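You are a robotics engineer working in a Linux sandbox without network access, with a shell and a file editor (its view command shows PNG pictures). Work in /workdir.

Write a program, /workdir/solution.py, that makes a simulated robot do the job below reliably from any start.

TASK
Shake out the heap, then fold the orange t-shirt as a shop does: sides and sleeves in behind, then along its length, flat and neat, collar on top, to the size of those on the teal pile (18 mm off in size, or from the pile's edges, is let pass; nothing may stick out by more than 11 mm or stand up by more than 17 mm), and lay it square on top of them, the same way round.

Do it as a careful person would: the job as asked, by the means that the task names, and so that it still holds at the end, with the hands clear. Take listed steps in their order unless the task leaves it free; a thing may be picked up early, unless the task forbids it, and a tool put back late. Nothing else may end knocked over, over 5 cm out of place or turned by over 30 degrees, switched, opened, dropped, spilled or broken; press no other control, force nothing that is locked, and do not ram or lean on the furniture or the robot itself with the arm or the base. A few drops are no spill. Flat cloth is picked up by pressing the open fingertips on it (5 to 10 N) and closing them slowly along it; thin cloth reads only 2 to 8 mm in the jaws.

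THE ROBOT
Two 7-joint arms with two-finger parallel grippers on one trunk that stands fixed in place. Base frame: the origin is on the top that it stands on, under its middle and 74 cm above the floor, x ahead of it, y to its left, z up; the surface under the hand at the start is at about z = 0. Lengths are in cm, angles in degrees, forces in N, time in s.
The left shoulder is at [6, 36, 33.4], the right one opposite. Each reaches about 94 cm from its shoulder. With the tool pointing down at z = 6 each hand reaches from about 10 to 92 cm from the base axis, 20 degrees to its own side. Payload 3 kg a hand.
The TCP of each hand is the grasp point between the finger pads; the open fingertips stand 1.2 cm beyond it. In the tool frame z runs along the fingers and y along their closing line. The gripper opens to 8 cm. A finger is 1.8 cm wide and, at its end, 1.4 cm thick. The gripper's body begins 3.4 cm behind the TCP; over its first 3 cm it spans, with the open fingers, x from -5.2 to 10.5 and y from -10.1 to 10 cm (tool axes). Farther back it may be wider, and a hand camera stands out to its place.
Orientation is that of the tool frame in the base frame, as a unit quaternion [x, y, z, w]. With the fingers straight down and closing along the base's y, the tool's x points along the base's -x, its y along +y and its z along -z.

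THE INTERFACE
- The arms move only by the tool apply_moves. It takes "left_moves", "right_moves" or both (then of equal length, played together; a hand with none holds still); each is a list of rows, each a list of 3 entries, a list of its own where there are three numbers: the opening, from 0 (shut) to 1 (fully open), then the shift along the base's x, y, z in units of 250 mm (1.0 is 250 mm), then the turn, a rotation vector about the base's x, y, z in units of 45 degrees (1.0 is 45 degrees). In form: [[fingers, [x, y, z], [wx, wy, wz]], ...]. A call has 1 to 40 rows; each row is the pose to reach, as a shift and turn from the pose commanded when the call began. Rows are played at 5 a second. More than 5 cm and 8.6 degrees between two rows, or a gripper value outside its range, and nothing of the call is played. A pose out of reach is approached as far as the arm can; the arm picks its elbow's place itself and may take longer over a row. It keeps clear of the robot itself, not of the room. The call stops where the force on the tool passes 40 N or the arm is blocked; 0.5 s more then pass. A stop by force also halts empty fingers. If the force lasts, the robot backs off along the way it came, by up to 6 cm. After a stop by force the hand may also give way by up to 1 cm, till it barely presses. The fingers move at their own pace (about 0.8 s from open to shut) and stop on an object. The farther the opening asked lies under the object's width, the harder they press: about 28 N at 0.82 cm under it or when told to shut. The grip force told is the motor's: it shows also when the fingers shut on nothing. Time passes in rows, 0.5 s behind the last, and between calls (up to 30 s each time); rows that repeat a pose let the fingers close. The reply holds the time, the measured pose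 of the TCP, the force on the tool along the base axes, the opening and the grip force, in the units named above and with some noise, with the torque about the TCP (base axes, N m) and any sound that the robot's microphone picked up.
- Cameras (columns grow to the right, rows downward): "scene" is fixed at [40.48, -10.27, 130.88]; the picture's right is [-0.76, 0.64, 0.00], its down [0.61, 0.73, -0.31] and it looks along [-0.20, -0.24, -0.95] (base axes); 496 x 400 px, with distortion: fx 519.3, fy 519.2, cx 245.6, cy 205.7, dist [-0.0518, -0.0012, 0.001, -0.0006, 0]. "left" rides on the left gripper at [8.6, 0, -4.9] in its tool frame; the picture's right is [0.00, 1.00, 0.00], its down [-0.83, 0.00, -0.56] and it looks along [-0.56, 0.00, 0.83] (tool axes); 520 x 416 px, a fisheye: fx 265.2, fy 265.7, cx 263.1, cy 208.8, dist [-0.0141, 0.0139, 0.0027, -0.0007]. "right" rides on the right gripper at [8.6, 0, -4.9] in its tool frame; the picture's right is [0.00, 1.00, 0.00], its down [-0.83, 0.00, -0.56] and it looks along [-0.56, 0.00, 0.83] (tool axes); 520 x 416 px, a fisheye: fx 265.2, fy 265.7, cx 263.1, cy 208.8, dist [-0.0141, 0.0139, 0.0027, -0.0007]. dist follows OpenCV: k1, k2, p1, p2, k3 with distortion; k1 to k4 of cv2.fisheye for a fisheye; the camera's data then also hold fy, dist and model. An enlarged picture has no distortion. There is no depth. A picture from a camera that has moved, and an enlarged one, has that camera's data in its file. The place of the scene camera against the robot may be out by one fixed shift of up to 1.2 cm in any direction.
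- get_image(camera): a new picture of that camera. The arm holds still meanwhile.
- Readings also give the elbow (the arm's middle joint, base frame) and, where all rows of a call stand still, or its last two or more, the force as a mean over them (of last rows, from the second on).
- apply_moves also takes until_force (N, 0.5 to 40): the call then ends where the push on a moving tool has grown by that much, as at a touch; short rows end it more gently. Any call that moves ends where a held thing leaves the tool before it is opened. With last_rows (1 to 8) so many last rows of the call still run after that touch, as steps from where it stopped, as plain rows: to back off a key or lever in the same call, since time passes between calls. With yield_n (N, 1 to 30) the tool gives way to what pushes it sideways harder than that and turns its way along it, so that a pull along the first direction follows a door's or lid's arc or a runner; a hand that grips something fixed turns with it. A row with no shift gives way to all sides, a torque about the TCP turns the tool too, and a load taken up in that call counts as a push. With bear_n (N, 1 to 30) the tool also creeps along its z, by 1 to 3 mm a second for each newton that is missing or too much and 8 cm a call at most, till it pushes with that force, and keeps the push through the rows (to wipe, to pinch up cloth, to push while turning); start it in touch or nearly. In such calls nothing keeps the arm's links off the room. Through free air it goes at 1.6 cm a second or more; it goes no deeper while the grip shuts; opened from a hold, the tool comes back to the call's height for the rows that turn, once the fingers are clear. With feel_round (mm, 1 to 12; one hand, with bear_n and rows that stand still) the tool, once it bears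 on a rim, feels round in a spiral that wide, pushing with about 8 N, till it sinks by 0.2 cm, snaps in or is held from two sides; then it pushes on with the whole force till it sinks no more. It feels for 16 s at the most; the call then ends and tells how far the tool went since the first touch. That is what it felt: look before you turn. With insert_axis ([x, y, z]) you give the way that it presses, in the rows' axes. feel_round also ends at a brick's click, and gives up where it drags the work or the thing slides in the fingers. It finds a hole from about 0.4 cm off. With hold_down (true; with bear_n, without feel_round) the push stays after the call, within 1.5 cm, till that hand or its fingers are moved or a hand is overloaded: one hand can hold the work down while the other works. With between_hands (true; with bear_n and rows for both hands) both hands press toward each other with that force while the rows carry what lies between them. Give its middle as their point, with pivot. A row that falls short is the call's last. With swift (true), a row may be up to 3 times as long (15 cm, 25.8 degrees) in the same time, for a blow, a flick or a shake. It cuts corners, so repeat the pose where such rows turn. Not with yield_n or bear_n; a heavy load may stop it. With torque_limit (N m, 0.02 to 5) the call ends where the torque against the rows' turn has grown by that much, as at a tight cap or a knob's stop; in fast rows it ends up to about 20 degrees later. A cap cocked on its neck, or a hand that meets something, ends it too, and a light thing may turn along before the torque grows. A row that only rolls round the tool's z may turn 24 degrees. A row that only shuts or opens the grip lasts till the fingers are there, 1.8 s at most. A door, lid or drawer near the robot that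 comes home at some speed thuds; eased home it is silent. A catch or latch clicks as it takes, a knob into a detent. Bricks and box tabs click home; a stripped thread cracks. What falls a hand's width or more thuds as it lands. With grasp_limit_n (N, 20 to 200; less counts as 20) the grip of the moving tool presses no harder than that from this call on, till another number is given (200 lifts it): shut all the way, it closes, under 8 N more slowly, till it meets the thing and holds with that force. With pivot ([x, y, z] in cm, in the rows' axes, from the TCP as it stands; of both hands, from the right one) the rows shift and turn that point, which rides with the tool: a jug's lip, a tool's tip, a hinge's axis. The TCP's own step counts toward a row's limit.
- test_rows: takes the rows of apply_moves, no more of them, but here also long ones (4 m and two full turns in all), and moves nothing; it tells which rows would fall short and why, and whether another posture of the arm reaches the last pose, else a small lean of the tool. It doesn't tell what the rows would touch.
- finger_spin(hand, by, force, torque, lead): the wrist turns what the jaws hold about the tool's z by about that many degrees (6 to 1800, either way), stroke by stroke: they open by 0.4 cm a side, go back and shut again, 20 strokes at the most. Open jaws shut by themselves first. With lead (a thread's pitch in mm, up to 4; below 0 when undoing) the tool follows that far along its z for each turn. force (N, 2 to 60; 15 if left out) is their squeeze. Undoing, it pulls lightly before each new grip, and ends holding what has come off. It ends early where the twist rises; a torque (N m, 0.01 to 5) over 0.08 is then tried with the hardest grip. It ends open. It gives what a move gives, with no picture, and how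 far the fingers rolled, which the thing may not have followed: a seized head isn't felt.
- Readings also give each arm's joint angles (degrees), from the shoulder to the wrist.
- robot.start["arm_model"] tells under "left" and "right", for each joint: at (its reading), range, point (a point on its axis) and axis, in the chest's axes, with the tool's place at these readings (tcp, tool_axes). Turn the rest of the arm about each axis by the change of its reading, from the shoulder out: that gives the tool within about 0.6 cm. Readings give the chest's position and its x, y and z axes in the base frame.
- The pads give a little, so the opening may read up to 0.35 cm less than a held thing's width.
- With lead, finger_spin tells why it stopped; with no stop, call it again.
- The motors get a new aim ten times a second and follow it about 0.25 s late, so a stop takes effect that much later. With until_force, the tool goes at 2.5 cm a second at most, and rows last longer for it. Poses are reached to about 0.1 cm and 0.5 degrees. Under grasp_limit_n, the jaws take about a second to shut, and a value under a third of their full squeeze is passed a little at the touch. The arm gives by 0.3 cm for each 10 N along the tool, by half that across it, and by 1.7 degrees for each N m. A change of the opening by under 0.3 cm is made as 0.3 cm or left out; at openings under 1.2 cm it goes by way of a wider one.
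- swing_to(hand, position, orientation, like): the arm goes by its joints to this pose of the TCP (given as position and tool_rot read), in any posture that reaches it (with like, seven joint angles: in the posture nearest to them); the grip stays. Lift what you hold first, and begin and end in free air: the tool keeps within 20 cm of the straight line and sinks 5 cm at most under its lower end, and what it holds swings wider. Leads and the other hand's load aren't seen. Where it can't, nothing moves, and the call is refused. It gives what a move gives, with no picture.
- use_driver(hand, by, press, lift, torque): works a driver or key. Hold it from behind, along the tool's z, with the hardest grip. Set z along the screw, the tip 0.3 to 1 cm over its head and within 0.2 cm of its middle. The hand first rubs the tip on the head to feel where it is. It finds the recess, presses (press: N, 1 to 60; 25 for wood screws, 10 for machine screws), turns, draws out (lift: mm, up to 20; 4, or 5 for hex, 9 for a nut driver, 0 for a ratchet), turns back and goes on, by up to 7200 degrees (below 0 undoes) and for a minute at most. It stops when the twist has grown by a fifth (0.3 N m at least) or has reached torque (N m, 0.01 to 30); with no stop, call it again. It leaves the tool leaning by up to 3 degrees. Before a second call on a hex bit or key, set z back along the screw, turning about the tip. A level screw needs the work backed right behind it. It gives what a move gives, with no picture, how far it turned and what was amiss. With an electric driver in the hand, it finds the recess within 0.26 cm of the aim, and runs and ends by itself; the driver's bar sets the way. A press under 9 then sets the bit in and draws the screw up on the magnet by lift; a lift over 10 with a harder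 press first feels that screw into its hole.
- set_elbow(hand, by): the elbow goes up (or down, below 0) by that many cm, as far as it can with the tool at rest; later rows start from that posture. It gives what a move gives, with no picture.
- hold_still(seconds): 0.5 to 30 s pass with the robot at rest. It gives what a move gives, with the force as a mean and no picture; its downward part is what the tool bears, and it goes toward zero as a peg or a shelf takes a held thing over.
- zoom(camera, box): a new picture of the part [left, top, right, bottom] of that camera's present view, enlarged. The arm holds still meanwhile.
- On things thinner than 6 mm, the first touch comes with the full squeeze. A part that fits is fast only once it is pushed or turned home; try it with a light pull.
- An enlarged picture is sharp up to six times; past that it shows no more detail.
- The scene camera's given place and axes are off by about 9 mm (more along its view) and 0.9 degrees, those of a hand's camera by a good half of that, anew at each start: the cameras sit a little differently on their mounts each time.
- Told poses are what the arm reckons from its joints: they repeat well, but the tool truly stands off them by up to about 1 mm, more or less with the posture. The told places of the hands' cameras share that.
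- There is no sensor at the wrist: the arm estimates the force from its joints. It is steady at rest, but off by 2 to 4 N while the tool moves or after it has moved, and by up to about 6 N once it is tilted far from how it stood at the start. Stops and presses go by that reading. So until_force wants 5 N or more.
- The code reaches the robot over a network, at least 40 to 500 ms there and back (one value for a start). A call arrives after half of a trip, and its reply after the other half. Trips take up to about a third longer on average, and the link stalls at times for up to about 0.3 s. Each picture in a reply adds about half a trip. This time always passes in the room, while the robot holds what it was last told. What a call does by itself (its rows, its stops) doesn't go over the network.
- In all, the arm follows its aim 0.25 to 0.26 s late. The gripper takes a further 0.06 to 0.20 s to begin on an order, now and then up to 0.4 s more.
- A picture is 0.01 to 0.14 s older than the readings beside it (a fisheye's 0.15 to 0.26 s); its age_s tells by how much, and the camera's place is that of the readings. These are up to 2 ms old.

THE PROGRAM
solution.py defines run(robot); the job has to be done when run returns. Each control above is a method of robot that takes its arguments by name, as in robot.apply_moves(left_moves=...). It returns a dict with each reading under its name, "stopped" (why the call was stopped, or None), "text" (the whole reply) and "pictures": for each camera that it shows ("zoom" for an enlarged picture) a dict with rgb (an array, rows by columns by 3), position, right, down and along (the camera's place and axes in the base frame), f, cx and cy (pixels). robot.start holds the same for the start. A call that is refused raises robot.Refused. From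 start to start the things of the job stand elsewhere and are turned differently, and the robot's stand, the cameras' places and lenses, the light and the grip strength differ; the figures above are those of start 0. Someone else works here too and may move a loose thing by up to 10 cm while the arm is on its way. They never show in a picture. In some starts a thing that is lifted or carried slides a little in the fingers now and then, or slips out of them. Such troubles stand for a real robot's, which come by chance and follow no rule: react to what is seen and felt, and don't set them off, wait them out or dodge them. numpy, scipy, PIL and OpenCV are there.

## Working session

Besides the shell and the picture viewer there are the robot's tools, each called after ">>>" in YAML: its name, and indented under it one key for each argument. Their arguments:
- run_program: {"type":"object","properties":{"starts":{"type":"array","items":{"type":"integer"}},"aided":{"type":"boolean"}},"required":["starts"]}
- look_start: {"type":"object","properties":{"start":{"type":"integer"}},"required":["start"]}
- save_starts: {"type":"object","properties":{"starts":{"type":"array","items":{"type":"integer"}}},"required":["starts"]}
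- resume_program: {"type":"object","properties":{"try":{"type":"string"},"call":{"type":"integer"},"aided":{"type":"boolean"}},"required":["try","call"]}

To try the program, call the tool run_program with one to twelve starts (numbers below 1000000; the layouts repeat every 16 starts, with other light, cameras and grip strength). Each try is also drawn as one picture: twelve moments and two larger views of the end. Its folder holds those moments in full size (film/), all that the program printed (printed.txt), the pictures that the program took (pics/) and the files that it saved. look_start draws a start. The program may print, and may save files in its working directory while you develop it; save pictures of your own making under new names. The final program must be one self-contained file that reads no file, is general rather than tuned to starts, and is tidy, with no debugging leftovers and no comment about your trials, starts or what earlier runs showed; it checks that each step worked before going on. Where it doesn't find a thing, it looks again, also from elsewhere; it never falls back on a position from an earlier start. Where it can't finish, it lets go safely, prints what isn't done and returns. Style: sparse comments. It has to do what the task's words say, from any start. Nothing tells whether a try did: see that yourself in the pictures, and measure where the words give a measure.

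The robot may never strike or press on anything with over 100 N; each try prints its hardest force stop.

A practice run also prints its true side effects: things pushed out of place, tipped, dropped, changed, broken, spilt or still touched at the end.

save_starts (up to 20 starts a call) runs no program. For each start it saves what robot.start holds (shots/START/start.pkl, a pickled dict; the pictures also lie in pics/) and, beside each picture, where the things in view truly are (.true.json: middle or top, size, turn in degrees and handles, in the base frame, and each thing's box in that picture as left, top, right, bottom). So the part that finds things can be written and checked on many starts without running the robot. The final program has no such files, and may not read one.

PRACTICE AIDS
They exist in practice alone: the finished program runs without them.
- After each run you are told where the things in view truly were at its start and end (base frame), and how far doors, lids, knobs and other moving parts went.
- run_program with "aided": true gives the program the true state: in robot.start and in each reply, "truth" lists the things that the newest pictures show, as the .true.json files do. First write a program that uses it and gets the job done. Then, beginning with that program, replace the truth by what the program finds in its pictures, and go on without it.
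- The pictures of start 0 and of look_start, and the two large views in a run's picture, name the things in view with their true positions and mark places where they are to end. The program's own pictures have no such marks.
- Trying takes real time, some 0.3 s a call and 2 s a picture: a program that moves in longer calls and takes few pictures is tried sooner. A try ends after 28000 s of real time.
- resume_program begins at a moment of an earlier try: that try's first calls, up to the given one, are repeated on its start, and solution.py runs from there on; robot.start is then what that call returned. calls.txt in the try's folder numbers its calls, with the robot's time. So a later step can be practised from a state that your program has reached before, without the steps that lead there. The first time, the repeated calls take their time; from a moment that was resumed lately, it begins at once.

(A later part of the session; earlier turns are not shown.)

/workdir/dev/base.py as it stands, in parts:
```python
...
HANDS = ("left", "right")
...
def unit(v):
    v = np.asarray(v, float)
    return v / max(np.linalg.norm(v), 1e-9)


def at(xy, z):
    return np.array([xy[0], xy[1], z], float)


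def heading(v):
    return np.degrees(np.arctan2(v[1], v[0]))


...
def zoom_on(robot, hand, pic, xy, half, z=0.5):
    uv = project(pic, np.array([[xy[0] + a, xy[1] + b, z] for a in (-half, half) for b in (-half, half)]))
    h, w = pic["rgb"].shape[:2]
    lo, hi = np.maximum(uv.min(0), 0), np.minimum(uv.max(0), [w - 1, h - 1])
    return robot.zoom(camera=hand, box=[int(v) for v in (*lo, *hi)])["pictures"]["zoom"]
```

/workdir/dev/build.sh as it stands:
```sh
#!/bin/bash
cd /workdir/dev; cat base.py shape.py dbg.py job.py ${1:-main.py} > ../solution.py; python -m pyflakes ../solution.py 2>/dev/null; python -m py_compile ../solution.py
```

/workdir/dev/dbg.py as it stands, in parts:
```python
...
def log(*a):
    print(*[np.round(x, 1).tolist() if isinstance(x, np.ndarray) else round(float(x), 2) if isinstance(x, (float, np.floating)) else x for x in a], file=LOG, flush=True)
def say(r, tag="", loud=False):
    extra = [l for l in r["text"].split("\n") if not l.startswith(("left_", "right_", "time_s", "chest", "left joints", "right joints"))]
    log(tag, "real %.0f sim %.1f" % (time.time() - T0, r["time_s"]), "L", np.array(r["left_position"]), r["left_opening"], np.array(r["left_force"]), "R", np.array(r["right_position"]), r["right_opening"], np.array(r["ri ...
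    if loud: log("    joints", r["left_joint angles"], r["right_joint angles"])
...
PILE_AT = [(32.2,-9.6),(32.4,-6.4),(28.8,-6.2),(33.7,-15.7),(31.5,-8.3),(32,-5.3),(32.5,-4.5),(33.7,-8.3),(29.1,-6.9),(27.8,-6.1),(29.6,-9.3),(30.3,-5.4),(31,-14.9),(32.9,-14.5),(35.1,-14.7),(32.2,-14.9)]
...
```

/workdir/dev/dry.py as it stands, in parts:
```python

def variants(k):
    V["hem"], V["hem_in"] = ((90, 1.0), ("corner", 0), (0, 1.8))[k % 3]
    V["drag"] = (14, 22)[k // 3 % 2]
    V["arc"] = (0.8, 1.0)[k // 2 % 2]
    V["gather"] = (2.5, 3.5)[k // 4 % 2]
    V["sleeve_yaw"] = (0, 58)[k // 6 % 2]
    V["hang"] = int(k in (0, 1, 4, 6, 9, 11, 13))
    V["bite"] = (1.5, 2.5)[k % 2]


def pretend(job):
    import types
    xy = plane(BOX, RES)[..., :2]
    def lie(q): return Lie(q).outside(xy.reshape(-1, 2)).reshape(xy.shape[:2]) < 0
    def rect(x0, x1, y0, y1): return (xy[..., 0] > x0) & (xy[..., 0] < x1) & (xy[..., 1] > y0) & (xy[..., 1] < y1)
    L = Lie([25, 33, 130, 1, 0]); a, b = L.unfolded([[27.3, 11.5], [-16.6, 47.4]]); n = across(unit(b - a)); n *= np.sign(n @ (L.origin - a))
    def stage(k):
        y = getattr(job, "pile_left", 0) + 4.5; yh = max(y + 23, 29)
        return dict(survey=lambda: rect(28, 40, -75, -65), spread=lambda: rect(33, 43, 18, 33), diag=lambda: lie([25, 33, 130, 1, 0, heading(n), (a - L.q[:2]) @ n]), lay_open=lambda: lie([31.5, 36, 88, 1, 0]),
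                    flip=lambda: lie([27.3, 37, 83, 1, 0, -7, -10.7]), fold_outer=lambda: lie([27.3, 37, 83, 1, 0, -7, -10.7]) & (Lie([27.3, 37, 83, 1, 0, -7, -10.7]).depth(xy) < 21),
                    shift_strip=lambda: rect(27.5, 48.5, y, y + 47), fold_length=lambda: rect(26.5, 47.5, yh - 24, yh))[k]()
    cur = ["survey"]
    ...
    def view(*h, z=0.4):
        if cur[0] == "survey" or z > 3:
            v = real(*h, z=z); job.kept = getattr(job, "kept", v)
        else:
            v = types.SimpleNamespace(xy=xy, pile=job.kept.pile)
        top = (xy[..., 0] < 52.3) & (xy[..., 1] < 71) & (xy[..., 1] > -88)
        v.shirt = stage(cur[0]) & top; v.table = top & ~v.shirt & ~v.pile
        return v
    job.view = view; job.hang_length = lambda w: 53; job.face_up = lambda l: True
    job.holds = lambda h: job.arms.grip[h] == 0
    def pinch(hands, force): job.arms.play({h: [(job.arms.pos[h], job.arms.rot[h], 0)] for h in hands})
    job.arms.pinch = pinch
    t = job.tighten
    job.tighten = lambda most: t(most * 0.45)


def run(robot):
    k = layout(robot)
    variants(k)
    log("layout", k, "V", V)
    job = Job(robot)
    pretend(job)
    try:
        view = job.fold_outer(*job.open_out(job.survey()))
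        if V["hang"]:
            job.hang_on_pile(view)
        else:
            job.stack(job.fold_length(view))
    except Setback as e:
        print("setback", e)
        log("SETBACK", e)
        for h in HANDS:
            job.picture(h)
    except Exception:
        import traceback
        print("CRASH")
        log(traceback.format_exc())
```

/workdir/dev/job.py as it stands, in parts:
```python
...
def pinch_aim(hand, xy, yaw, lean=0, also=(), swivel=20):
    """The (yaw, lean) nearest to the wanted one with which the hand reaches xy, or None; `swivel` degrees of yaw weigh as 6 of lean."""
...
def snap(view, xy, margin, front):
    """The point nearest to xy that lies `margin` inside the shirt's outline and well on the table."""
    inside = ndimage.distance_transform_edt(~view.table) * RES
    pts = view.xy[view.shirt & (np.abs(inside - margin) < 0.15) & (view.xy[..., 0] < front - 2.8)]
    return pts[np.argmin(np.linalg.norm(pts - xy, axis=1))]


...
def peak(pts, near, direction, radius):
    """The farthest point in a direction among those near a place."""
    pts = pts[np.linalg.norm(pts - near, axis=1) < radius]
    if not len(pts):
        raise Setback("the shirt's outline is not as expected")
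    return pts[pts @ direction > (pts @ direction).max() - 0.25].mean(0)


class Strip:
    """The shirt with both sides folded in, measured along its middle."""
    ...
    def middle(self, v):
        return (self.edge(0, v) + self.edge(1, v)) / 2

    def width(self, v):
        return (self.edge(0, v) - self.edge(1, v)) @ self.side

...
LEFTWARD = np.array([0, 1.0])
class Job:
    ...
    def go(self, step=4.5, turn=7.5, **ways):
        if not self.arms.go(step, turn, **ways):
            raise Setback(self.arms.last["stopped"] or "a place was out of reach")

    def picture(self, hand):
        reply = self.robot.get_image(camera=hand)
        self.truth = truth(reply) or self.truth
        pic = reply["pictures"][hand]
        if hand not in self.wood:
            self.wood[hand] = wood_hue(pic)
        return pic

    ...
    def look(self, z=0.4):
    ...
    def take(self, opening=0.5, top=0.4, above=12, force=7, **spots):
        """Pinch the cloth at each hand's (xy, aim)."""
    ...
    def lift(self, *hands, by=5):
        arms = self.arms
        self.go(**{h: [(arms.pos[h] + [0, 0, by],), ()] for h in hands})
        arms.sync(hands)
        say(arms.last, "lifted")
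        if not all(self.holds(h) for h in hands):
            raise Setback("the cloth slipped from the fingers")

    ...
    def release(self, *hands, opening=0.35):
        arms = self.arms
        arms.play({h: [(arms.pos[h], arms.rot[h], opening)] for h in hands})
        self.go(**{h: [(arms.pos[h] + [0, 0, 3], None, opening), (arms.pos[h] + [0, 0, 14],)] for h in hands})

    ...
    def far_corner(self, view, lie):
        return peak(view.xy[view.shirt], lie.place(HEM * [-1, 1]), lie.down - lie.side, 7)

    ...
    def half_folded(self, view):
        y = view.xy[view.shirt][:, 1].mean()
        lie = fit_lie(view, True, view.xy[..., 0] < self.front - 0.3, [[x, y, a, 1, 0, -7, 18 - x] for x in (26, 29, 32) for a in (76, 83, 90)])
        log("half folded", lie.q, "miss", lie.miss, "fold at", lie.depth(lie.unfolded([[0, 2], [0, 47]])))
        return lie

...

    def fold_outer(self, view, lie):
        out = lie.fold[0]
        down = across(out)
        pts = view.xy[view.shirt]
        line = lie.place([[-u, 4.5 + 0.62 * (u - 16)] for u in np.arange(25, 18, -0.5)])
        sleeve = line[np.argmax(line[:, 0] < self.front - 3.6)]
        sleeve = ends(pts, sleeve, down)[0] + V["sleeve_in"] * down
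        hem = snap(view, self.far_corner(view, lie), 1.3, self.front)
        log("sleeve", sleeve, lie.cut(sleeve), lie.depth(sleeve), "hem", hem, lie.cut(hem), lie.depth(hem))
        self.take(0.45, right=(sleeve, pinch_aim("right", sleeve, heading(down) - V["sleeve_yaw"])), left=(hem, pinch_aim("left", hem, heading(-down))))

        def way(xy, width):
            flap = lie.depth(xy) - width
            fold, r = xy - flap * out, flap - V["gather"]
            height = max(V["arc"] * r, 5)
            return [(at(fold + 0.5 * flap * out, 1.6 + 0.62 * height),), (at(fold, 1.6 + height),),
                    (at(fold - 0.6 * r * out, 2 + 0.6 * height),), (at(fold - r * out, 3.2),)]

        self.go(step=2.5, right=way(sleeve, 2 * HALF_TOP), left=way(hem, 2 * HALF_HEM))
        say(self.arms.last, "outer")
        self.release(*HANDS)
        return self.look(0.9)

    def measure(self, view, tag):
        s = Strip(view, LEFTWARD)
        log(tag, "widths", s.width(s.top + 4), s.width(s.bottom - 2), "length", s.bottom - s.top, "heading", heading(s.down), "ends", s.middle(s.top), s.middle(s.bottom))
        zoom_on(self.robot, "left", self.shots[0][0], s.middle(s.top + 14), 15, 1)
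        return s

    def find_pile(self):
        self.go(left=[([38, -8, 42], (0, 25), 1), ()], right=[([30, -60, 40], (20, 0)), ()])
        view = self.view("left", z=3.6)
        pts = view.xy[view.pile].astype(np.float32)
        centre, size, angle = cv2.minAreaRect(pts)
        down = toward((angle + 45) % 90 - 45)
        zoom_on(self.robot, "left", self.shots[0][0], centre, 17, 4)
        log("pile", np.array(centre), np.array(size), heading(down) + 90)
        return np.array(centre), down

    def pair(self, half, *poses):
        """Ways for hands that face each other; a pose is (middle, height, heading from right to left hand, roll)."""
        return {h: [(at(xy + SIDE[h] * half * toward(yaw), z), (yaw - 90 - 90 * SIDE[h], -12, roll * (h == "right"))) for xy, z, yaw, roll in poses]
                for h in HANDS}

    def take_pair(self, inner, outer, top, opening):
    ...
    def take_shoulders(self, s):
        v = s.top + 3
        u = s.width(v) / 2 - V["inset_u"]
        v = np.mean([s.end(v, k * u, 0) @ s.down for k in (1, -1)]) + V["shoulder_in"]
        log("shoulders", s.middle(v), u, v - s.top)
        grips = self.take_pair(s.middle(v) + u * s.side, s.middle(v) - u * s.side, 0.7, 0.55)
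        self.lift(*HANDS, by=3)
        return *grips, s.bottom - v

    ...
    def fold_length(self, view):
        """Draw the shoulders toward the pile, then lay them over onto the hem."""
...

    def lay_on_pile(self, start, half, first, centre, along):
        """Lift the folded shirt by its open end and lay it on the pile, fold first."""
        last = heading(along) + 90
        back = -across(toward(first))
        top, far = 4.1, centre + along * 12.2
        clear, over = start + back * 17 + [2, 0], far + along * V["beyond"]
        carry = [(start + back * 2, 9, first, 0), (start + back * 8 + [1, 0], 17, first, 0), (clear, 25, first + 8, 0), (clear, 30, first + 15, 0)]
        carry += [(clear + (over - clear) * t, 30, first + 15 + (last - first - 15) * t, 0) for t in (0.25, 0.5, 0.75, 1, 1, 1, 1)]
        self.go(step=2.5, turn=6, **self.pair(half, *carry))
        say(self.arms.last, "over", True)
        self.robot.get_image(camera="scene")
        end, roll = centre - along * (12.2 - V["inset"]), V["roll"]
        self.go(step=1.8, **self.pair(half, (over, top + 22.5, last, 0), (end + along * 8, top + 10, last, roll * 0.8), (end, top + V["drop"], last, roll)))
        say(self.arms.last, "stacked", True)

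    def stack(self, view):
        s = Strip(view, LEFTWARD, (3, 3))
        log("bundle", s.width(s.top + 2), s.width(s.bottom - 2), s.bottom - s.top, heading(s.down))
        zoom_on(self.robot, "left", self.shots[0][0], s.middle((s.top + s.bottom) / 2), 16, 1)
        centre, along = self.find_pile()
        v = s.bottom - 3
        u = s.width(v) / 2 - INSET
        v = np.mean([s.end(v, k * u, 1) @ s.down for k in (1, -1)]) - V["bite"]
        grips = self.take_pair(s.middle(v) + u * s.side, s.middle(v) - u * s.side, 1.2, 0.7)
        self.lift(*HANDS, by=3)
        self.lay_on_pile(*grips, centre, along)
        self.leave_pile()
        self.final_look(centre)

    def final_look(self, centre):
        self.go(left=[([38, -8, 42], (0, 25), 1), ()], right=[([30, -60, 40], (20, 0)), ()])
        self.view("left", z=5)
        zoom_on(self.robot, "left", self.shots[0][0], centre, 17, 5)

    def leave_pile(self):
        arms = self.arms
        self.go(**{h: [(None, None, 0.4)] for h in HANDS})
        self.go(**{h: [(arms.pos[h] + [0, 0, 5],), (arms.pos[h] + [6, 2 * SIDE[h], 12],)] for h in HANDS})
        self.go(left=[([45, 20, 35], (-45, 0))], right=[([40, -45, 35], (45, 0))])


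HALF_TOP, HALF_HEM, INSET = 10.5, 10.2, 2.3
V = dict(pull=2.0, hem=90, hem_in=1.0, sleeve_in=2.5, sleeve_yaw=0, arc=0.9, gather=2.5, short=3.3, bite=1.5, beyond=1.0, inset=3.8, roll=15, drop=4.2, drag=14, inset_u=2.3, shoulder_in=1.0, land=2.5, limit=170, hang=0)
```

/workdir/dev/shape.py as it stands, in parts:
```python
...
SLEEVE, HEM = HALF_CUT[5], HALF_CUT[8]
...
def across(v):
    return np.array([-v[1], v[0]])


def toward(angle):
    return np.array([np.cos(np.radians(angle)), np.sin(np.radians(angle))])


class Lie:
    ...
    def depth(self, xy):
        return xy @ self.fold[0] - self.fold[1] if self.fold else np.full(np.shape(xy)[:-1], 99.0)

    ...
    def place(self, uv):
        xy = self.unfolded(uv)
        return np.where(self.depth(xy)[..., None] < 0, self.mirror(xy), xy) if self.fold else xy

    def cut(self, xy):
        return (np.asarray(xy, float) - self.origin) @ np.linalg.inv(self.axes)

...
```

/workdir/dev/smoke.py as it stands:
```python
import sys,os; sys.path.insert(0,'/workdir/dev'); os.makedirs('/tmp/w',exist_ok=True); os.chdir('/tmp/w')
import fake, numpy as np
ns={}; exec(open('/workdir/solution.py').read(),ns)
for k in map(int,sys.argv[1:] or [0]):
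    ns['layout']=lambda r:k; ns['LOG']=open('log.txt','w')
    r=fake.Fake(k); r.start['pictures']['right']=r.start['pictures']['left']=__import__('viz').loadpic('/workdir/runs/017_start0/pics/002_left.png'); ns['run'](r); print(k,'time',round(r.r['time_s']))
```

View /workdir/pics/a.png

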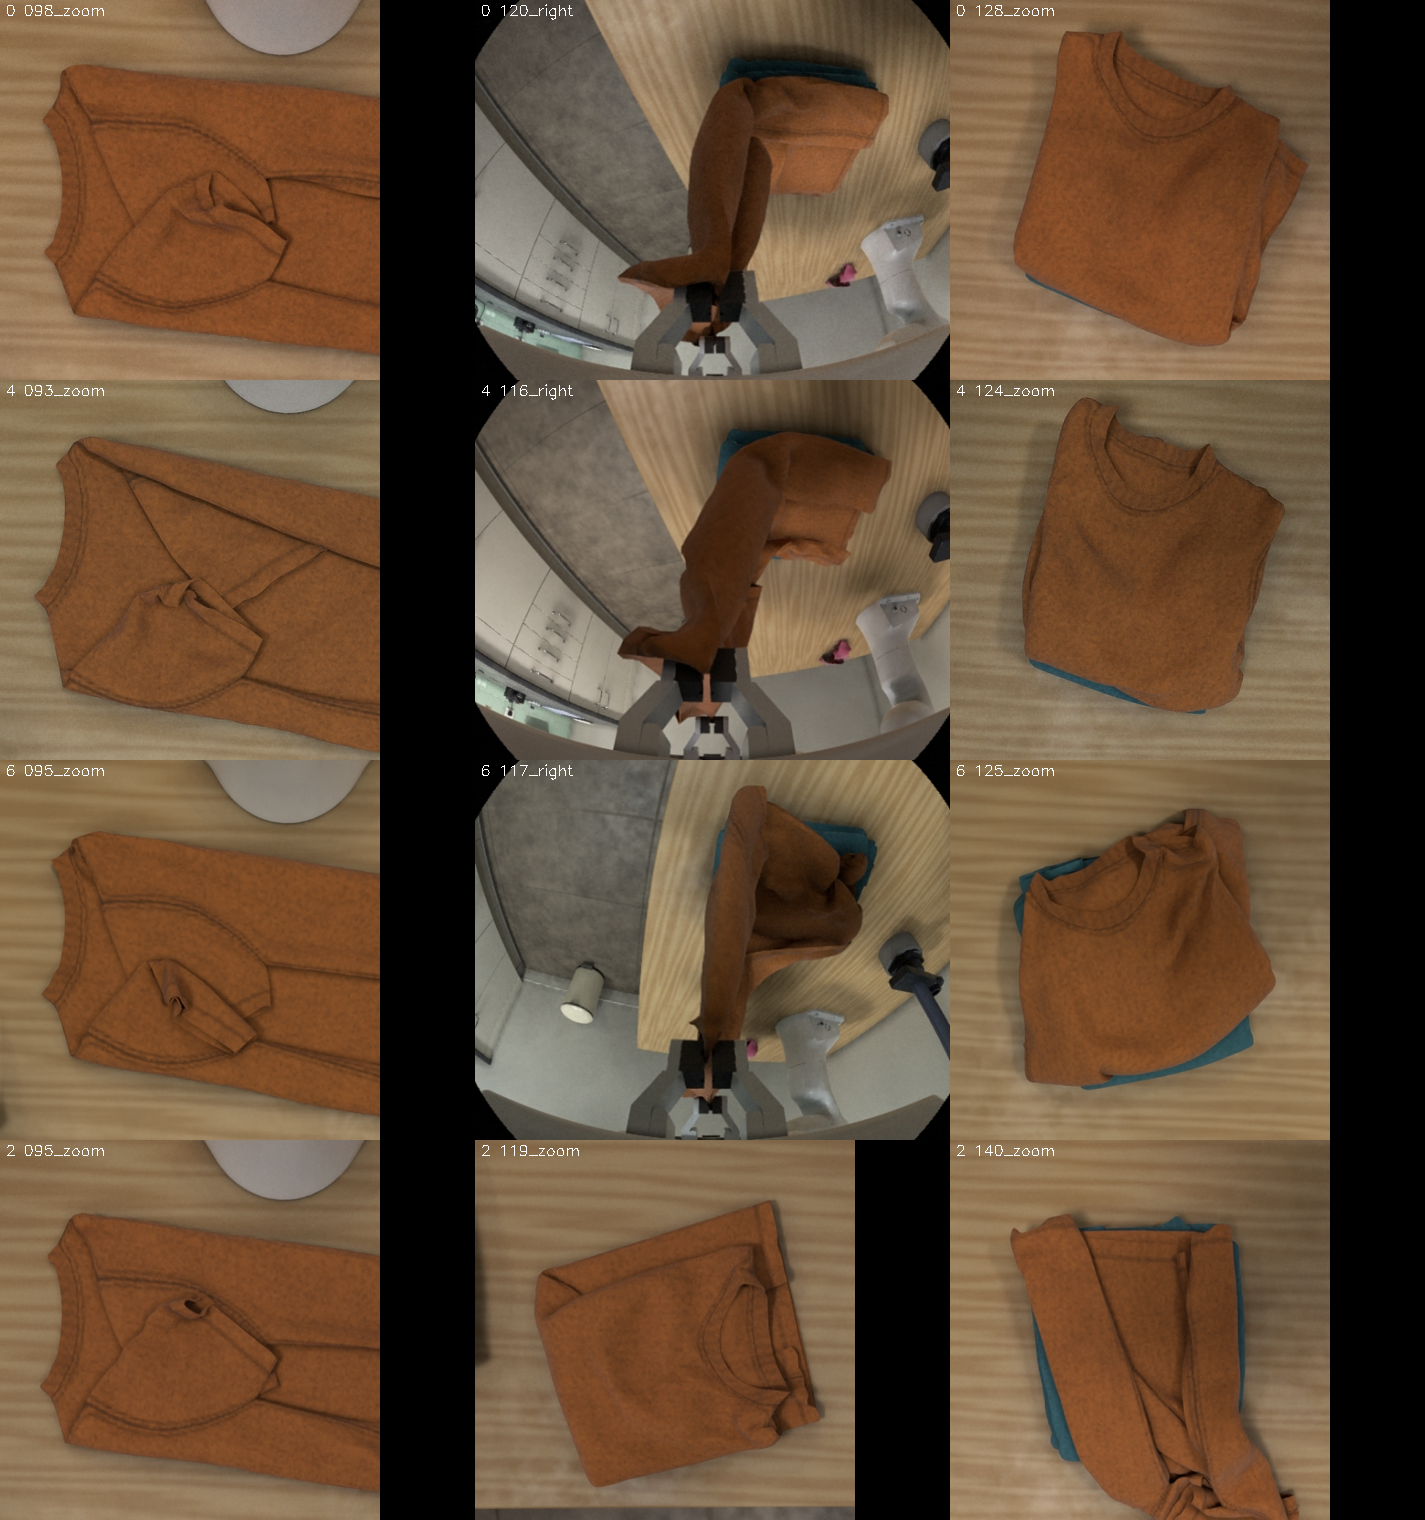

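```bash
cd /workdir; nproc; free -g | head -2; for s in 0 2 4 6; do echo == $s; grep -n -E "get_image|zoom" runs/021_start$s/calls.txt | cut -c1-60 | tr '\n' ';'; echo; done; head -3 runs/021_start0/calls.txt | cut -c1-200; grep -o "real [0-9]* sim [0-9.]*" runs/010_start6/log.txt runs/012_start0/log.txt | sed -n '1p;$p'; grep -o "real [0-9]* sim [0-9.]*" runs/010_start6/log.txt | tail -1; python -c "
import cv2,json;print(cv2.imread('runs/021_start4/pics/124_zoom.png').shape, json.load(open('runs/021_start4/pics/124_zoom.json')))"; cat runs/021_start4/pics/124_zoom.true.json 2>/dev/null | head -50
```

```text
2
               total        used        free      shared  buff/cache   available
Mem:               3           0           3           0           0           3
== 0
2:2 3.1 s get_image;3:3 3.4 s get_image;11:11 26.5 s get_image;14:14 33.4 s get_image;32:32 80.1 s get_image;49:49 126.8 s get_image;50:50 127.4 s zoom;65:65 164.9 s get_image;73:73 185.0 s get_image;74:74 185.5 s zoom;76:76 189.0 s get_image;77:77 189.4 s zoom;89:89 224.7 s get_image;91:91 230.6 s get_image;92:92 230.9 s get_image;93:93 231.2 s get_image;99:99 244.0 s get_image;100:100 244.5 s zoom;
== 2
2:2 2.9 s get_image;3:3 3.0 s get_image;11:11 20.7 s get_image;14:14 27.0 s get_image;32:32 70.1 s get_image;48:48 104.9 s get_image;49:49 105.4 s zoom;63:63 141.2 s get_image;72:72 162.2 s get_image;73:73 162.5 s zoom;84:84 194.9 s get_image;92:92 214.5 s get_image;93:93 214.8 s zoom;95:95 217.7 s get_image;96:96 217.9 s zoom;104:104 246.6 s get_image;110:110 259.7 s get_image;111:111 259.9 s zoom;
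== 4
2:2 3.1 s get_image;3:3 3.4 s get_image;11:11 21.5 s get_image;14:14 28.1 s get_image;30:30 61.3 s get_image;45:45 98.5 s get_image;46:46 99.0 s zoom;63:63 139.4 s get_image;71:71 163.2 s get_image;72:72 163.5 s zoom;74:74 166.6 s get_image;75:75 166.9 s zoom;87:87 204.4 s get_image;89:89 209.2 s get_image;90:90 209.4 s get_image;91:91 209.6 s get_image;97:97 222.6 s get_image;98:98 222.9 s zoom;
== 6
2:2 2.7 s get_image;3:3 2.9 s get_image;11:11 25.0 s get_image;14:14 31.4 s get_image;32:32 73.5 s get_image;46:46 113.8 s get_image;47:47 114.2 s zoom;63:63 156.1 s get_image;71:71 179.7 s get_image;72:72 180.0 s zoom;74:74 183.2 s get_image;75:75 183.5 s zoom;87:87 221.2 s get_image;89:89 226.0 s get_image;90:90 226.2 s get_image;91:91 226.3 s get_image;97:97 238.8 s get_image;98:98 239.1 s zoom;
1 2.9 s apply_moves
2 3.1 s get_image
3 3.4 s get_image
runs/010_start6/log.txt:real 295 sim 62.9
runs/012_start0/log.txt:real 110 sim 102.5
real 432 sim 85.3
(520, 520, 3) {'position': [32.31, -8.14, 50.12], 'right': [0.0036, 1.0, -0.0009], 'down': [0.9869, -0.0034, 0.1613], 'along': [0.1613, -0.0014, -0.9869], 'f': 636.6, 'cx': 261.7, 'cy': 390.0, 'age_s': 0.227}
```

```bash
cd /workdir; python - <<'EOF'
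s=open('/workdir/dev/job.py').read()
old=s[s.index("    def fold_outer(self"):s.index("    def measure(self")]
new='''    def fold_outer(self, view, lie):
        out = lie.fold[0]
        down = across(out)
        pts = view.xy[view.shirt]
        outward = unit(out - 0.23 * down)
        sleeve = peak(pts, lie.place(SLEEVE * [-1, 1]), outward, 6) - V["sleeve_in"] * outward
        sleeve -= outward * max(0, sleeve[0] - self.front + 1.6)
        hem = snap(view, self.far_corner(view, lie), 1.3, self.front)
        log("sleeve", sleeve, lie.cut(sleeve), lie.depth(sleeve), "hem", hem, lie.cut(hem), lie.depth(hem))
        self.take(V["sleeve_open"], right=(sleeve, pinch_aim("right", sleeve, heading(outward))), left=(hem, pinch_aim("left", hem, heading(-down))))

        def way(xy, width, gather, last):
            flap = lie.depth(xy) - width
            fold, r = xy - flap * out, flap - gather
            height = max(V["arc"] * r, 5)
            return [(at(fold + 0.5 * flap * out, 1.6 + 0.62 * height),), (at(fold, 1.6 + height),),
                    (at(fold - 0.6 * r * out, 2 + 0.65 * height),), (at(fold - np.sqrt(r**2 - (last - 3.2) ** 2) * out, last),)]

        self.go(step=2.5, right=way(sleeve, 2 * HALF_TOP, V["sleeve_gather"], V["sleeve_z"]), left=way(hem, 2 * HALF_HEM, V["gather"], 3.2))
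        say(self.arms.last, "outer")
        self.release(*HANDS)
        return self.look(0.9)

    def stereo(self, xy, half, z):
        """Two close pictures from a little apart."""
        pics = []
        for shift in (0, 8):
            self.go(left=[(self.arms.pos["left"] + [0, shift, 0],), (), ()])
            pics.append(zoom_on(self.robot, "left", self.picture("left"), xy, half, z))
        return pics

'''
s=s.replace(old,new)
s=s.replace('''        zoom_on(self.robot, "left", self.shots[0][0], s.middle(s.top + 14), 15, 1)
''','''        self.stereo(s.middle(s.top + 24), 26, 1)
''')
s=s.replace("0.7, 0.55)\n        self.lift(*HANDS, by=3)\n        return","0.7, V[\"shoulder_open\"])\n        self.lift(*HANDS, by=3)\n        return")
old=s[s.index("    def lay_on_pile(self"):s.index("    def leave_pile(self")]
new='''    def lay_on_pile(self, start, half, first, centre, along):
        """Lift the folded shirt by its fold and lay it on the pile, collar end first."""
        last = heading(along) + 90
        back = across(toward(first))
        top, high = 4.1, 31
        clear, over = start + back * 18, centre - along * (12.2 - V["land"])
        carry = [(start + back * 2, 10, first, 0), (start + back * 9, 19, first, 0), (clear, 26, first, 0), (clear, high, first + 10, 0)]
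        carry += [(clear + (over - clear) * t, high, first + 10 + (last - first - 10) * t, 0) for t in (0.25, 0.5, 0.75, 1, 1, 1, 1)]
        self.go(step=2.5, turn=6, **self.pair(half, *carry))
        say(self.arms.last, "over", True)
        self.picture("right")
        end = centre + along * (12.2 - V["inset"])
        self.go(step=1.8, **self.pair(half, (over, top + 24, last, 0), (end - along * 7, top + 12, last, 0), (end, top + V["drop"], last, 0)))
        say(self.arms.last, "stacked", True)

    def stack(self, view):
        s = Strip(view, LEFTWARD, (3, 3))
        log("bundle", s.width(s.top + 2), s.width(s.bottom - 2), s.bottom - s.top, heading(s.down))
        self.stereo(s.middle((s.top + s.bottom) / 2), 16, 1)
        centre, along = self.find_pile()
        v = s.top + 3
        u = s.width(v) / 2 - V["fold_u"]
        v = np.mean([s.end(v, k * u, 0) @ s.down for k in (1, -1)]) + V["bite"]
        grips = self.take_pair(s.middle(v) + u * s.side, s.middle(v) - u * s.side, 1.5, V["fold_open"])
        self.lift(*HANDS, by=3)
        self.lay_on_pile(*grips, centre, along)
        self.leave_pile()
        self.final_look(centre)

    def final_look(self, centre):
        self.go(left=[(at(centre + [8, -4], 40), (0, 25), 1), ()], right=[([30, -60, 40], (20, 0)), ()])
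        self.stereo(centre, 17, 5)

'''
s=s.replace(old,new)
s=s.replace("        log(\"pile\", np.array(centre), np.array(size), heading(down) + 90)\n","        log(\"pile\", np.array(centre), np.array(size), heading(down) + 90)\n        self.pile = pts[::7]\n        self.pile_left = pts[:, 1].max()\n")
s=s[:s.index("HALF_TOP, HALF_HEM, INSET")]+'''HALF_TOP, HALF_HEM = 10.5, 10.3
V = dict(pull=2.0, hem=90, hem_in=1.0, sleeve_in=1.8, sleeve_open=0.45, sleeve_gather=1.0, sleeve_z=5.5, arc=0.8, gather=2.8, short=1.8, bite=1.2, inset=2.2, roll=15, drop=3.0, drag=14,
         inset_u=2.8, shoulder_in=2.8, shoulder_open=0.6, fold_u=2.5, fold_open=0.7, land=1.0, limit=170, hang=0)
'''
open('/workdir/dev/job.py','w').write(s)
open('/workdir/dev/res.py','w').write('''

def run(robot):
    job = Job(robot)
    job.front = 52.3
    try:
        centre, along = job.find_pile()
        k = int(np.argmin(np.linalg.norm(np.array(PILE_AT) - centre, axis=1)))
        if k == 0:
            V.update(sleeve_z=3.2, bite=2.0, fold_open=0.5)
        log("layout", k, "V", V)
        view = job.look()
        view = job.fold_outer(view, job.half_folded(view))
        job.stack(job.fold_length(view))
    except Setback as e:
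        print("setback", e)
        log("SETBACK", e)
        for h in HANDS:
            job.picture(h)
    except Exception:
        import traceback
        print("CRASH")
        log(traceback.format_exc())
''')
EOF
dev/build.sh dry.py; python dev/smoke.py 2; grep -E "shoulders|hem |CRASH|Trace|SETB|Error" /tmp/w/log.txt | cut -c1-250; dev/build.sh res.py
```

```text
2 time 201
sleeve [50.5, 22.1] [-24.8, 11.7] 35.54 hem [45.4, 57.6] [-15.5, 46.4] 26.13
shoulders [24.7, 17.5] 7.73 4.0
hem [[28.4, 29.1], [44.0, 29.1]] 98.82 9.99
```

>>> resume_program:
  try: "021_start2"
  call: 63
  aided: true

```text
start 2: the program ran to its end; ended at 166 s after 11 calls; force stops 1, the hardest at 40 N; side effects: tee is still touched; picture: runs/022_start2/film.png
truly, at the start (base frame, cm): orange t-shirt middle [26.2, -45.4, 3.6], its own corners (two of the hem, then the upper outer ends) [[26.6, -38.1, 0.3], [28.3, -46.6, 2.0], [16.1, -47.0, 0.1], [33.9, -40.0, 0.1]], the middle of its top edge [21.4, -54.7, 0.3], 17% lying open; folded teal t-shirt middle [28.8, -6.2, 3.1], turned 95.0 degrees; folded teal t-shirt middle [27.6, -7.0, 1.0], turned 93.0 degrees
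truly, at the end (base frame, cm): orange t-shirt middle [26.5, 37.5, 1.0], its own corners (two of the hem, then the upper outer ends) [[28.0, 63.0, 0.8], [37.6, 60.3, 2.2], [26.7, 25.0, 5.0], [30.1, 26.0, 0.9]], the middle of its top edge [22.4, 16.0, 0.2], 51% lying open; folded teal t-shirt middle [28.8, -6.2, 3.1], turned 95.0 degrees; folded teal t-shirt middle [27.6, -7.0, 1.0], turned 93.0 degrees
setback a place was out of reach
```

>>> resume_program:
  try: "021_start0"
  call: 65
  aided: true

```text
start 0: the program ran to its end; ended at 187 s after 11 calls; force stops 0; side effects: tee is still touched; picture: runs/023_start0/film.png
truly, at the start (base frame, cm): orange t-shirt middle [26.2, -45.4, 3.6], its own corners (two of the hem, then the upper outer ends) [[26.6, -38.1, 0.3], [28.3, -46.6, 2.0], [16.1, -47.0, 0.1], [33.9, -40.0, 0.1]], the middle of its top edge [21.4, -54.7, 0.3], 17% lying open; folded teal t-shirt middle [32.2, -9.6, 3.1], turned 72.0 degrees; folded teal t-shirt middle [31.2, -9.7, 1.0], turned 69.0 degrees
truly, at the end (base frame, cm): orange t-shirt middle [26.2, 38.0, 0.9], its own corners (two of the hem, then the upper outer ends) [[26.6, 62.2, 1.1], [37.8, 62.3, 3.2], [27.1, 28.0, 4.6], [30.8, 24.9, 0.8]], the middle of its top edge [24.1, 16.3, 0.2], 51% lying open; folded teal t-shirt middle [32.2, -9.6, 3.1], turned 72.0 degrees; folded teal t-shirt middle [31.2, -9.7, 1.0], turned 69.0 degrees
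setback a place was out of reach
```

```bash
ls -ld --time-style=full-iso /workdir/runs/02[2-9]*
```

```text
drwxr-xr-x 4 agent agent 4096 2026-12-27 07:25:24.556158831 +0000 /workdir/runs/022_start2
drwxr-xr-x 4 agent agent 4096 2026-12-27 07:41:00.200116812 +0000 /workdir/runs/023_start0
```

```bash
cd /workdir; cut -c1-250 runs/022_start2/log.txt; cut -c1-250 runs/023_start0/log.txt; cat dev/fast.py; cat dev/kin.py
```

```text
   truth [[26.9, 62.8, 0.8], [46.2, 59.8, 0.2], [49.7, 21.7, 0.5], [30.2, 25.6, 1.1], [22.0, 15.7, 0.2]] open 0.74 top 2.1
pile [28.6, -6.5] [22.9, 20.6] 95.39
layout 2 V {'pull': 2.0, 'hem': 90, 'hem_in': 1.0, 'sleeve_in': 1.8, 'sleeve_open': 0.45, 'sleeve_gather': 1.0, 'sleeve_z': 5.5, 'arc': 0.8, 'gather': 2.8, 'short': 1.8, 'bite': 1.2, 'inset': 2.2, 'roll': 15, 'drop': 3.0, 'drag': 14, 'inset_u': 2.8, 
   truth [[26.9, 62.8, 0.8], [46.2, 59.8, 0.2], [49.7, 21.7, 0.5], [30.2, 25.6, 1.1], [22.0, 15.7, 0.2]] open 0.74 top 2.1
half folded [25.1, 38.2, 80.4, 1.0, -0.0, -7.6, -9.6] miss 0.02 fold at [8.7, 10.6]
sleeve [48.1, 22.9] [-25.1, 12.6] 34.46 hem [45.0, 58.2] [-16.0, 46.5] 26.69
pinch 0.45 7 real 1014 sim 162.7 L [45.1, 58.1, 1.5] 0.23 [-2.2, -1.5, 6.9] R [48.2, 23.0, 1.5] 0.31 [-1.6, -1.2, 8.4] 
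SHORT real 1044 sim 166.1 L [36.1, 59.3, 3.7] 0.23 [-0.3, 1.5, 0.9] R [24.8, 25.9, 6.4] 0.3 [0.3, -1.1, -0.4] 
    joints [-32.3, 15.9, -3.4, 157.3, 9.0, 7.0, -142.2] [48.4, 43.0, 26.5, 102.9, -27.7, 41.2, 111.0]
SETBACK a place was out of reach
   truth [[28.0, 63.0, 0.8], [37.6, 60.3, 2.2], [26.7, 25.0, 5.1], [30.1, 26.0, 0.9], [22.4, 16.0, 0.2]] open 0.51 top 5.8
   truth [[28.0, 63.0, 0.8], [37.6, 60.3, 2.2], [26.7, 25.0, 5.0], [30.1, 26.0, 0.9], [22.4, 16.0, 0.2]] open 0.51 top 5.8
   truth [[26.1, 62.1, 1.2], [42.5, 61.5, 0.8], [50.0, 25.5, 1.5], [30.4, 24.6, 0.9], [23.6, 16.0, 0.2]] open 0.72 top 2.2
pile [32.3, -9.8] [20.7, 23.3] 71.57
layout 0 V {'pull': 2.0, 'hem': 90, 'hem_in': 1.0, 'sleeve_in': 1.8, 'sleeve_open': 0.45, 'sleeve_gather': 1.0, 'sleeve_z': 3.2, 'arc': 0.8, 'gather': 2.8, 'short': 1.8, 'bite': 2.0, 'inset': 2.2, 'roll': 15, 'drop': 3.0, 'drag': 14, 'inset_u': 2.8, 
   truth [[26.1, 62.1, 1.2], [42.5, 61.5, 0.8], [50.0, 25.5, 1.5], [30.4, 24.6, 0.9], [23.6, 16.0, 0.2]] open 0.72 top 2.2
half folded [24.9, 38.5, 85.9, 1.0, -0.0, -5.8, -9.2] miss 0.02 fold at [9.8, 8.5]
sleeve [49.2, 26.1] [-24.9, 13.3] 34.62 hem [42.6, 60.2] [-15.9, 46.3] 24.58
pinch 0.45 7 real 809 sim 182.4 L [42.5, 60.1, 1.5] 0.25 [-3.1, -0.4, 6.3] R [49.3, 26.2, 1.5] 0.28 [0.1, -1.5, 6.6] 
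SHORT real 834 sim 186.1 L [37.6, 60.7, 3.6] 0.25 [-0.1, -1.3, 1.4] R [26.0, 28.4, 5.9] 0.28 [1.0, -1.7, 1.8] 
    joints [-22.5, 18.2, -10.9, 152.9, 20.9, 10.1, -149.3] [54.5, 45.8, 20.6, 95.9, -21.9, 42.4, 104.6]
SETBACK a place was out of reach
   truth [[26.6, 62.2, 1.1], [37.8, 62.3, 3.2], [27.1, 28.0, 4.6], [30.8, 24.9, 0.8], [24.1, 16.3, 0.2]] open 0.51 top 6.0
   truth [[26.6, 62.2, 1.1], [37.8, 62.3, 3.2], [27.1, 28.0, 4.6], [30.8, 24.9, 0.8], [24.1, 16.3, 0.2]] open 0.51 top 6.0
from kin import *
def rod(a,t):
    K=np.array([[0,-a[2],a[1]],[a[2],0,-a[0]],[-a[1],a[0],0]]); return np.eye(3)+np.sin(t)*K+(1-np.cos(t))*K@K
MM={h:(np.array(M[h]['point']),np.array([unit(a) for a in M[h]['axis']]),np.array(M[h]['at']),np.array(M[h]['tcp']),np.array(M[h]['tool_axes']).T,np.array(M[h]['range'])) for h in HANDS}
def ffk(h,q):
    P0,A0,at_,tcp,T,_=MM[h]; R=np.eye(3); t=np.zeros(3); P=np.zeros((7,3)); A=np.zeros((7,3))
    for i in range(7):
        P[i]=R@P0[i]+t; A[i]=R@A0[i]; d=rod(A[i],np.radians(q[i]-at_[i])); R=d@R; t=d@(t-P[i])+P[i]
    return R@tcp+t+CH,R@T,P+CH,A
def solve(h,pos,Rm,q,free=range(6),it=40):
    q=np.array(q,float); free=list(free); lo,hi=MM[h][5].T
    for _ in range(it):
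        p,R,P,A=ffk(h,q); e=np.r_[pos-p,Rot.from_matrix(Rm@R.T).as_rotvec()*30]
        if np.abs(e).max()<0.02: return q
        J=np.vstack([np.cross(A,p-P).T,A.T*30])[:,free]
        dq=np.degrees(J.T@np.linalg.solve(J@J.T+0.5*np.eye(6),e)); dq*=min(1,25/np.abs(dq).max())
        q[free]+=dq; q=np.clip(q,lo,hi)
if __name__=='__main__':
  rng=np.random.default_rng(0)
  for pos,yaw,lean,roll in [((21,-21.9,7.2),82,-12,0),((21,-21.9,7.2),82,-12,20),((21,-21.9,7.2),82,0,20),((20.5,-15.3,7.2),95,-12,0),((20.5,-15.3,7.2),95,-12,20)]:
    rot=tool(yaw,lean,roll); print(pos,yaw,lean,roll,rot.apply([0,0,1]).round(2),wrist_gap('right',np.array(pos),rot).round(1))
    for q7 in range(-200,120,20):
        S=[]
        for k in range(8):
            q=solve('right',np.array(pos),rot.as_matrix(),[rng.uniform(-60,120),rng.uniform(0,70),rng.uniform(-60,60),160,rng.uniform(-150,150),rng.uniform(-20,40),q7])
            if q is not None and not any(abs(swivel('right',q)-s[1])<3 for s in S): S.append((q,swivel('right',q)))
        for q,sw in S: print('   ',q.round().astype(int),'sw',round(sw))
import sys; sys.path.insert(0,'/workdir/dev')
import numpy as np, pickle
from base import *
S0=pickle.load(open('/workdir/shots/0/start.pkl','rb')); M=S0['arm_model']; CH=np.array([0,0,33.4])
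def fk(h,q):
    m=M[h]; R=Rot.identity(); t=np.zeros(3); pts=[]; ax=[]
    for i in range(7):
        p=R.apply(m['point'][i])+t; a=R.apply(m['axis'][i]); pts.append(p+CH); ax.append(a)
        d=Rot.from_rotvec(unit(a)*(q[i]-m['at'][i]),degrees=True)
        R=d*R; t=d.apply(t-p)+p
    return R.apply(m['tcp'])+t+CH, R*Rot.from_matrix(np.array(m['tool_axes']).T), np.array(pts), np.array(ax)
def swivel(h,q):
    _,_,P,_=fk(h,q); s,e,w=P[0],P[3],P[4]; d=unit(w-s); up=unit(np.array([0,0,1.])-d*d[2]); lf=np.cross(up,d)
    return np.degrees(np.arctan2((e-s)@lf,(e-s)@up))*SIDE[h]
def ik(h,pos,rot,sw,q0=None):
    lo,hi=np.array(M[h]['range']).T; best=None
    az=heading(np.array(pos[:2])-SHOULDER[h][:2])
    for q in ([q0] if q0 is not None else [[az*-SIDE[h]*0+a,b,c,120,0,60,-40] for a,b,c in((0,30,0),(60,30,-40),(-60,30,40),(40,-30,0),(-40,-30,0))]):
        def f(q):
            p,r,_,_=fk(h,q); return np.r_[p-pos,(r*rot.inv()).as_rotvec(degrees=True)*.5,(swivel(h,q)-sw)*.1]
        r=optimize.least_squares(f,np.clip(q,lo+1,hi-1),bounds=(lo,hi))
        c=r.cost+1e-7*np.sum(r.x[[0,2,4]]**2)
        if best is None or c<best[0]: best=(c,r.x)
    return best[1],best[0]
def caps(h,q):
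    p,r,P,A=fk(h,q); x,y,z=r.as_matrix().T; f=unit(P[4]-P[3]); k=PLATE[h]
    e5=P[4]-A[4]*np.sign(A[4]@f)*26; a5=A[4]*np.sign(A[4]@f)
    return {'col':(P[0]-[0,0,33],P[0],6.5),'sh':(P[0]-A[1]*6,P[0]+A[1]*6,6.5),'upper':(P[0],P[2],6),'elbow':(P[3]-A[3]*6,P[3]+A[3]*6,6),
            'fore':(P[3],e5+a5*5,6),'plate':(e5+a5*8+A[5]*k*5,P[4]+A[5]*k*9,4),'j6':(P[4]+A[5]*k*8,P[4]-A[5]*k*1,5),'w6':(P[4],P[6],5),'w7':(P[6]-z*4,p-z*10,4.6),
            'hand':(p-z*6.5-y*7.5,p-z*6.5+y*7.5,3.2),'cam':(p-z*6+x*8-y*2,p-z*6+x*8+y*2,2.8),'back':(p-z*6-x*2.5,p-z*10-x*2.5,2.7)}
PLATE={'left':-1,'right':1}
def segd(a,b):
    t=np.linspace(0,1,25)[:,None]; A=a[0]+(a[1]-a[0])*t; B=b[0]+(b[1]-b[0])*t
    return np.linalg.norm(A[:,None]-B[None],axis=2).min()-a[2]-b[2]
def clear(ql,qr,n=3):
    L,R=caps('left',ql),caps('right',qr)
    return sorted((round(float(segd(a,b)),1),i,j) for i,a in L.items() for j,b in R.items())[:n]
if __name__=='__main__':
    print(M['left']['range'],M['left']['axis'][0],M['right']['axis'][0])
    for tag,l,r in [('fail',[81.0,-48.4,-73.2,142.8,-51.5,66.5,-138.1],[70.6,28.4,1.4,89.7,-0.5,62.0,70.4]),
      ('fail',[51.7,13.9,2.3,139.1,-0.9,27.1,-4.2],[128.2,-39.6,-110.3,143.6,-64.8,41.5,-50.5]),
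      ('fail',[68.0,-23.9,-62.9,142.0,-24.5,57.0,-156.9],[38.6,34.0,42.5,91.5,-30.0,63.8,88.0]),
      ('fail',[81.2,-33.3,-78.8,146.2,-40.6,54.7,-145.6],[42.8,42.3,38.4,87.8,-34.6,60.2,90.5]),
      ('fail',[80.5,17.8,-30.3,144.1,37.0,19.8,-68.6],[-56.9,62.1,75.3,146.0,-83.5,54.8,-11.8]),
      ('ok',[55.1,24.6,-7.0,129.1,6.6,26.4,-58.9],[48.7,7.5,-19.6,160.8,11.2,12.5,-59.7]),
      ('ok',[56.8,-10.1,3.8,128.9,0.8,61.1,1.5],[58.9,-40.3,-30.2,149.9,-20.5,67.5,-78.3]),
      ('ok',[104.0,-21.4,-46.5,132.9,-17.4,63.0,-34.4],[52.2,-47.9,-13.0,158.0,-11.0,69.4,-30.6]),
      ('ok',[77.6,38.3,-29.6,111.4,37.8,37.5,-86.9],[-79.2,47.6,74.3,155.9,-82.0,40.6,-2.6]),
      ('ok',[75.9,14.2,-23.9,152.0,34.6,12.2,-49.7],[-50.2,64.2,74.7,141.6,-82.0,55.9,-25.3]),
      ('side',[123.6,-46.6,-137.3,116.5,-52.4,38.5,-68.5],[52.8,51.8,-13.4,87.6,15.9,42.5,-57.3]),
      ('hold',[32.9,-31.5,-12.5,98.4,-7.0,112.5,-70.6],[63.9,-47.6,-36.9,149.6,6.8,50.0,-61.5])]:
        for k1,k2 in((1,1),(1,-1),(-1,1),(-1,-1)):
          PLATE.update(left=k1,right=k2); print(k1,k2,tag,fk('left',l)[0].round(1),fk('right',r)[0].round(1),'sw',round(swivel('left',l)),round(swivel('right',r)),clear(l,r))
```

```bash
cd /workdir; python - <<'EOF'
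s=open('/workdir/dev/job.py').read()
s=s.replace('pinch_aim("right", sleeve, heading(outward))','pinch_aim("right", sleeve, heading(-outward))')
open('/workdir/dev/job.py','w').write(s)
s=open('/workdir/dev/dry.py').read()
s=s.replace('V["hang"] = int(k in (0, 1, 4, 6, 9, 11, 13))','V["hang"] = 0')
s=s[s.index("def pretend"):]
s=s.replace("    variants(k)\n","")
s=s.replace("fold_length=lambda: rect(26.5, 47.5, yh - 24, yh)","fold_length=lambda: rect(27.5, 48.5, yh - 22, yh + 2)")
s=s.replace("    job.view = view;","    job.stereo = lambda *a: None\n    job.view = view;")
open('/workdir/dev/dry.py','w').write("\n\n"+s)
EOF
dev/build.sh dry.py; python dev/smoke.py 2
```

```text
2 time 192
```

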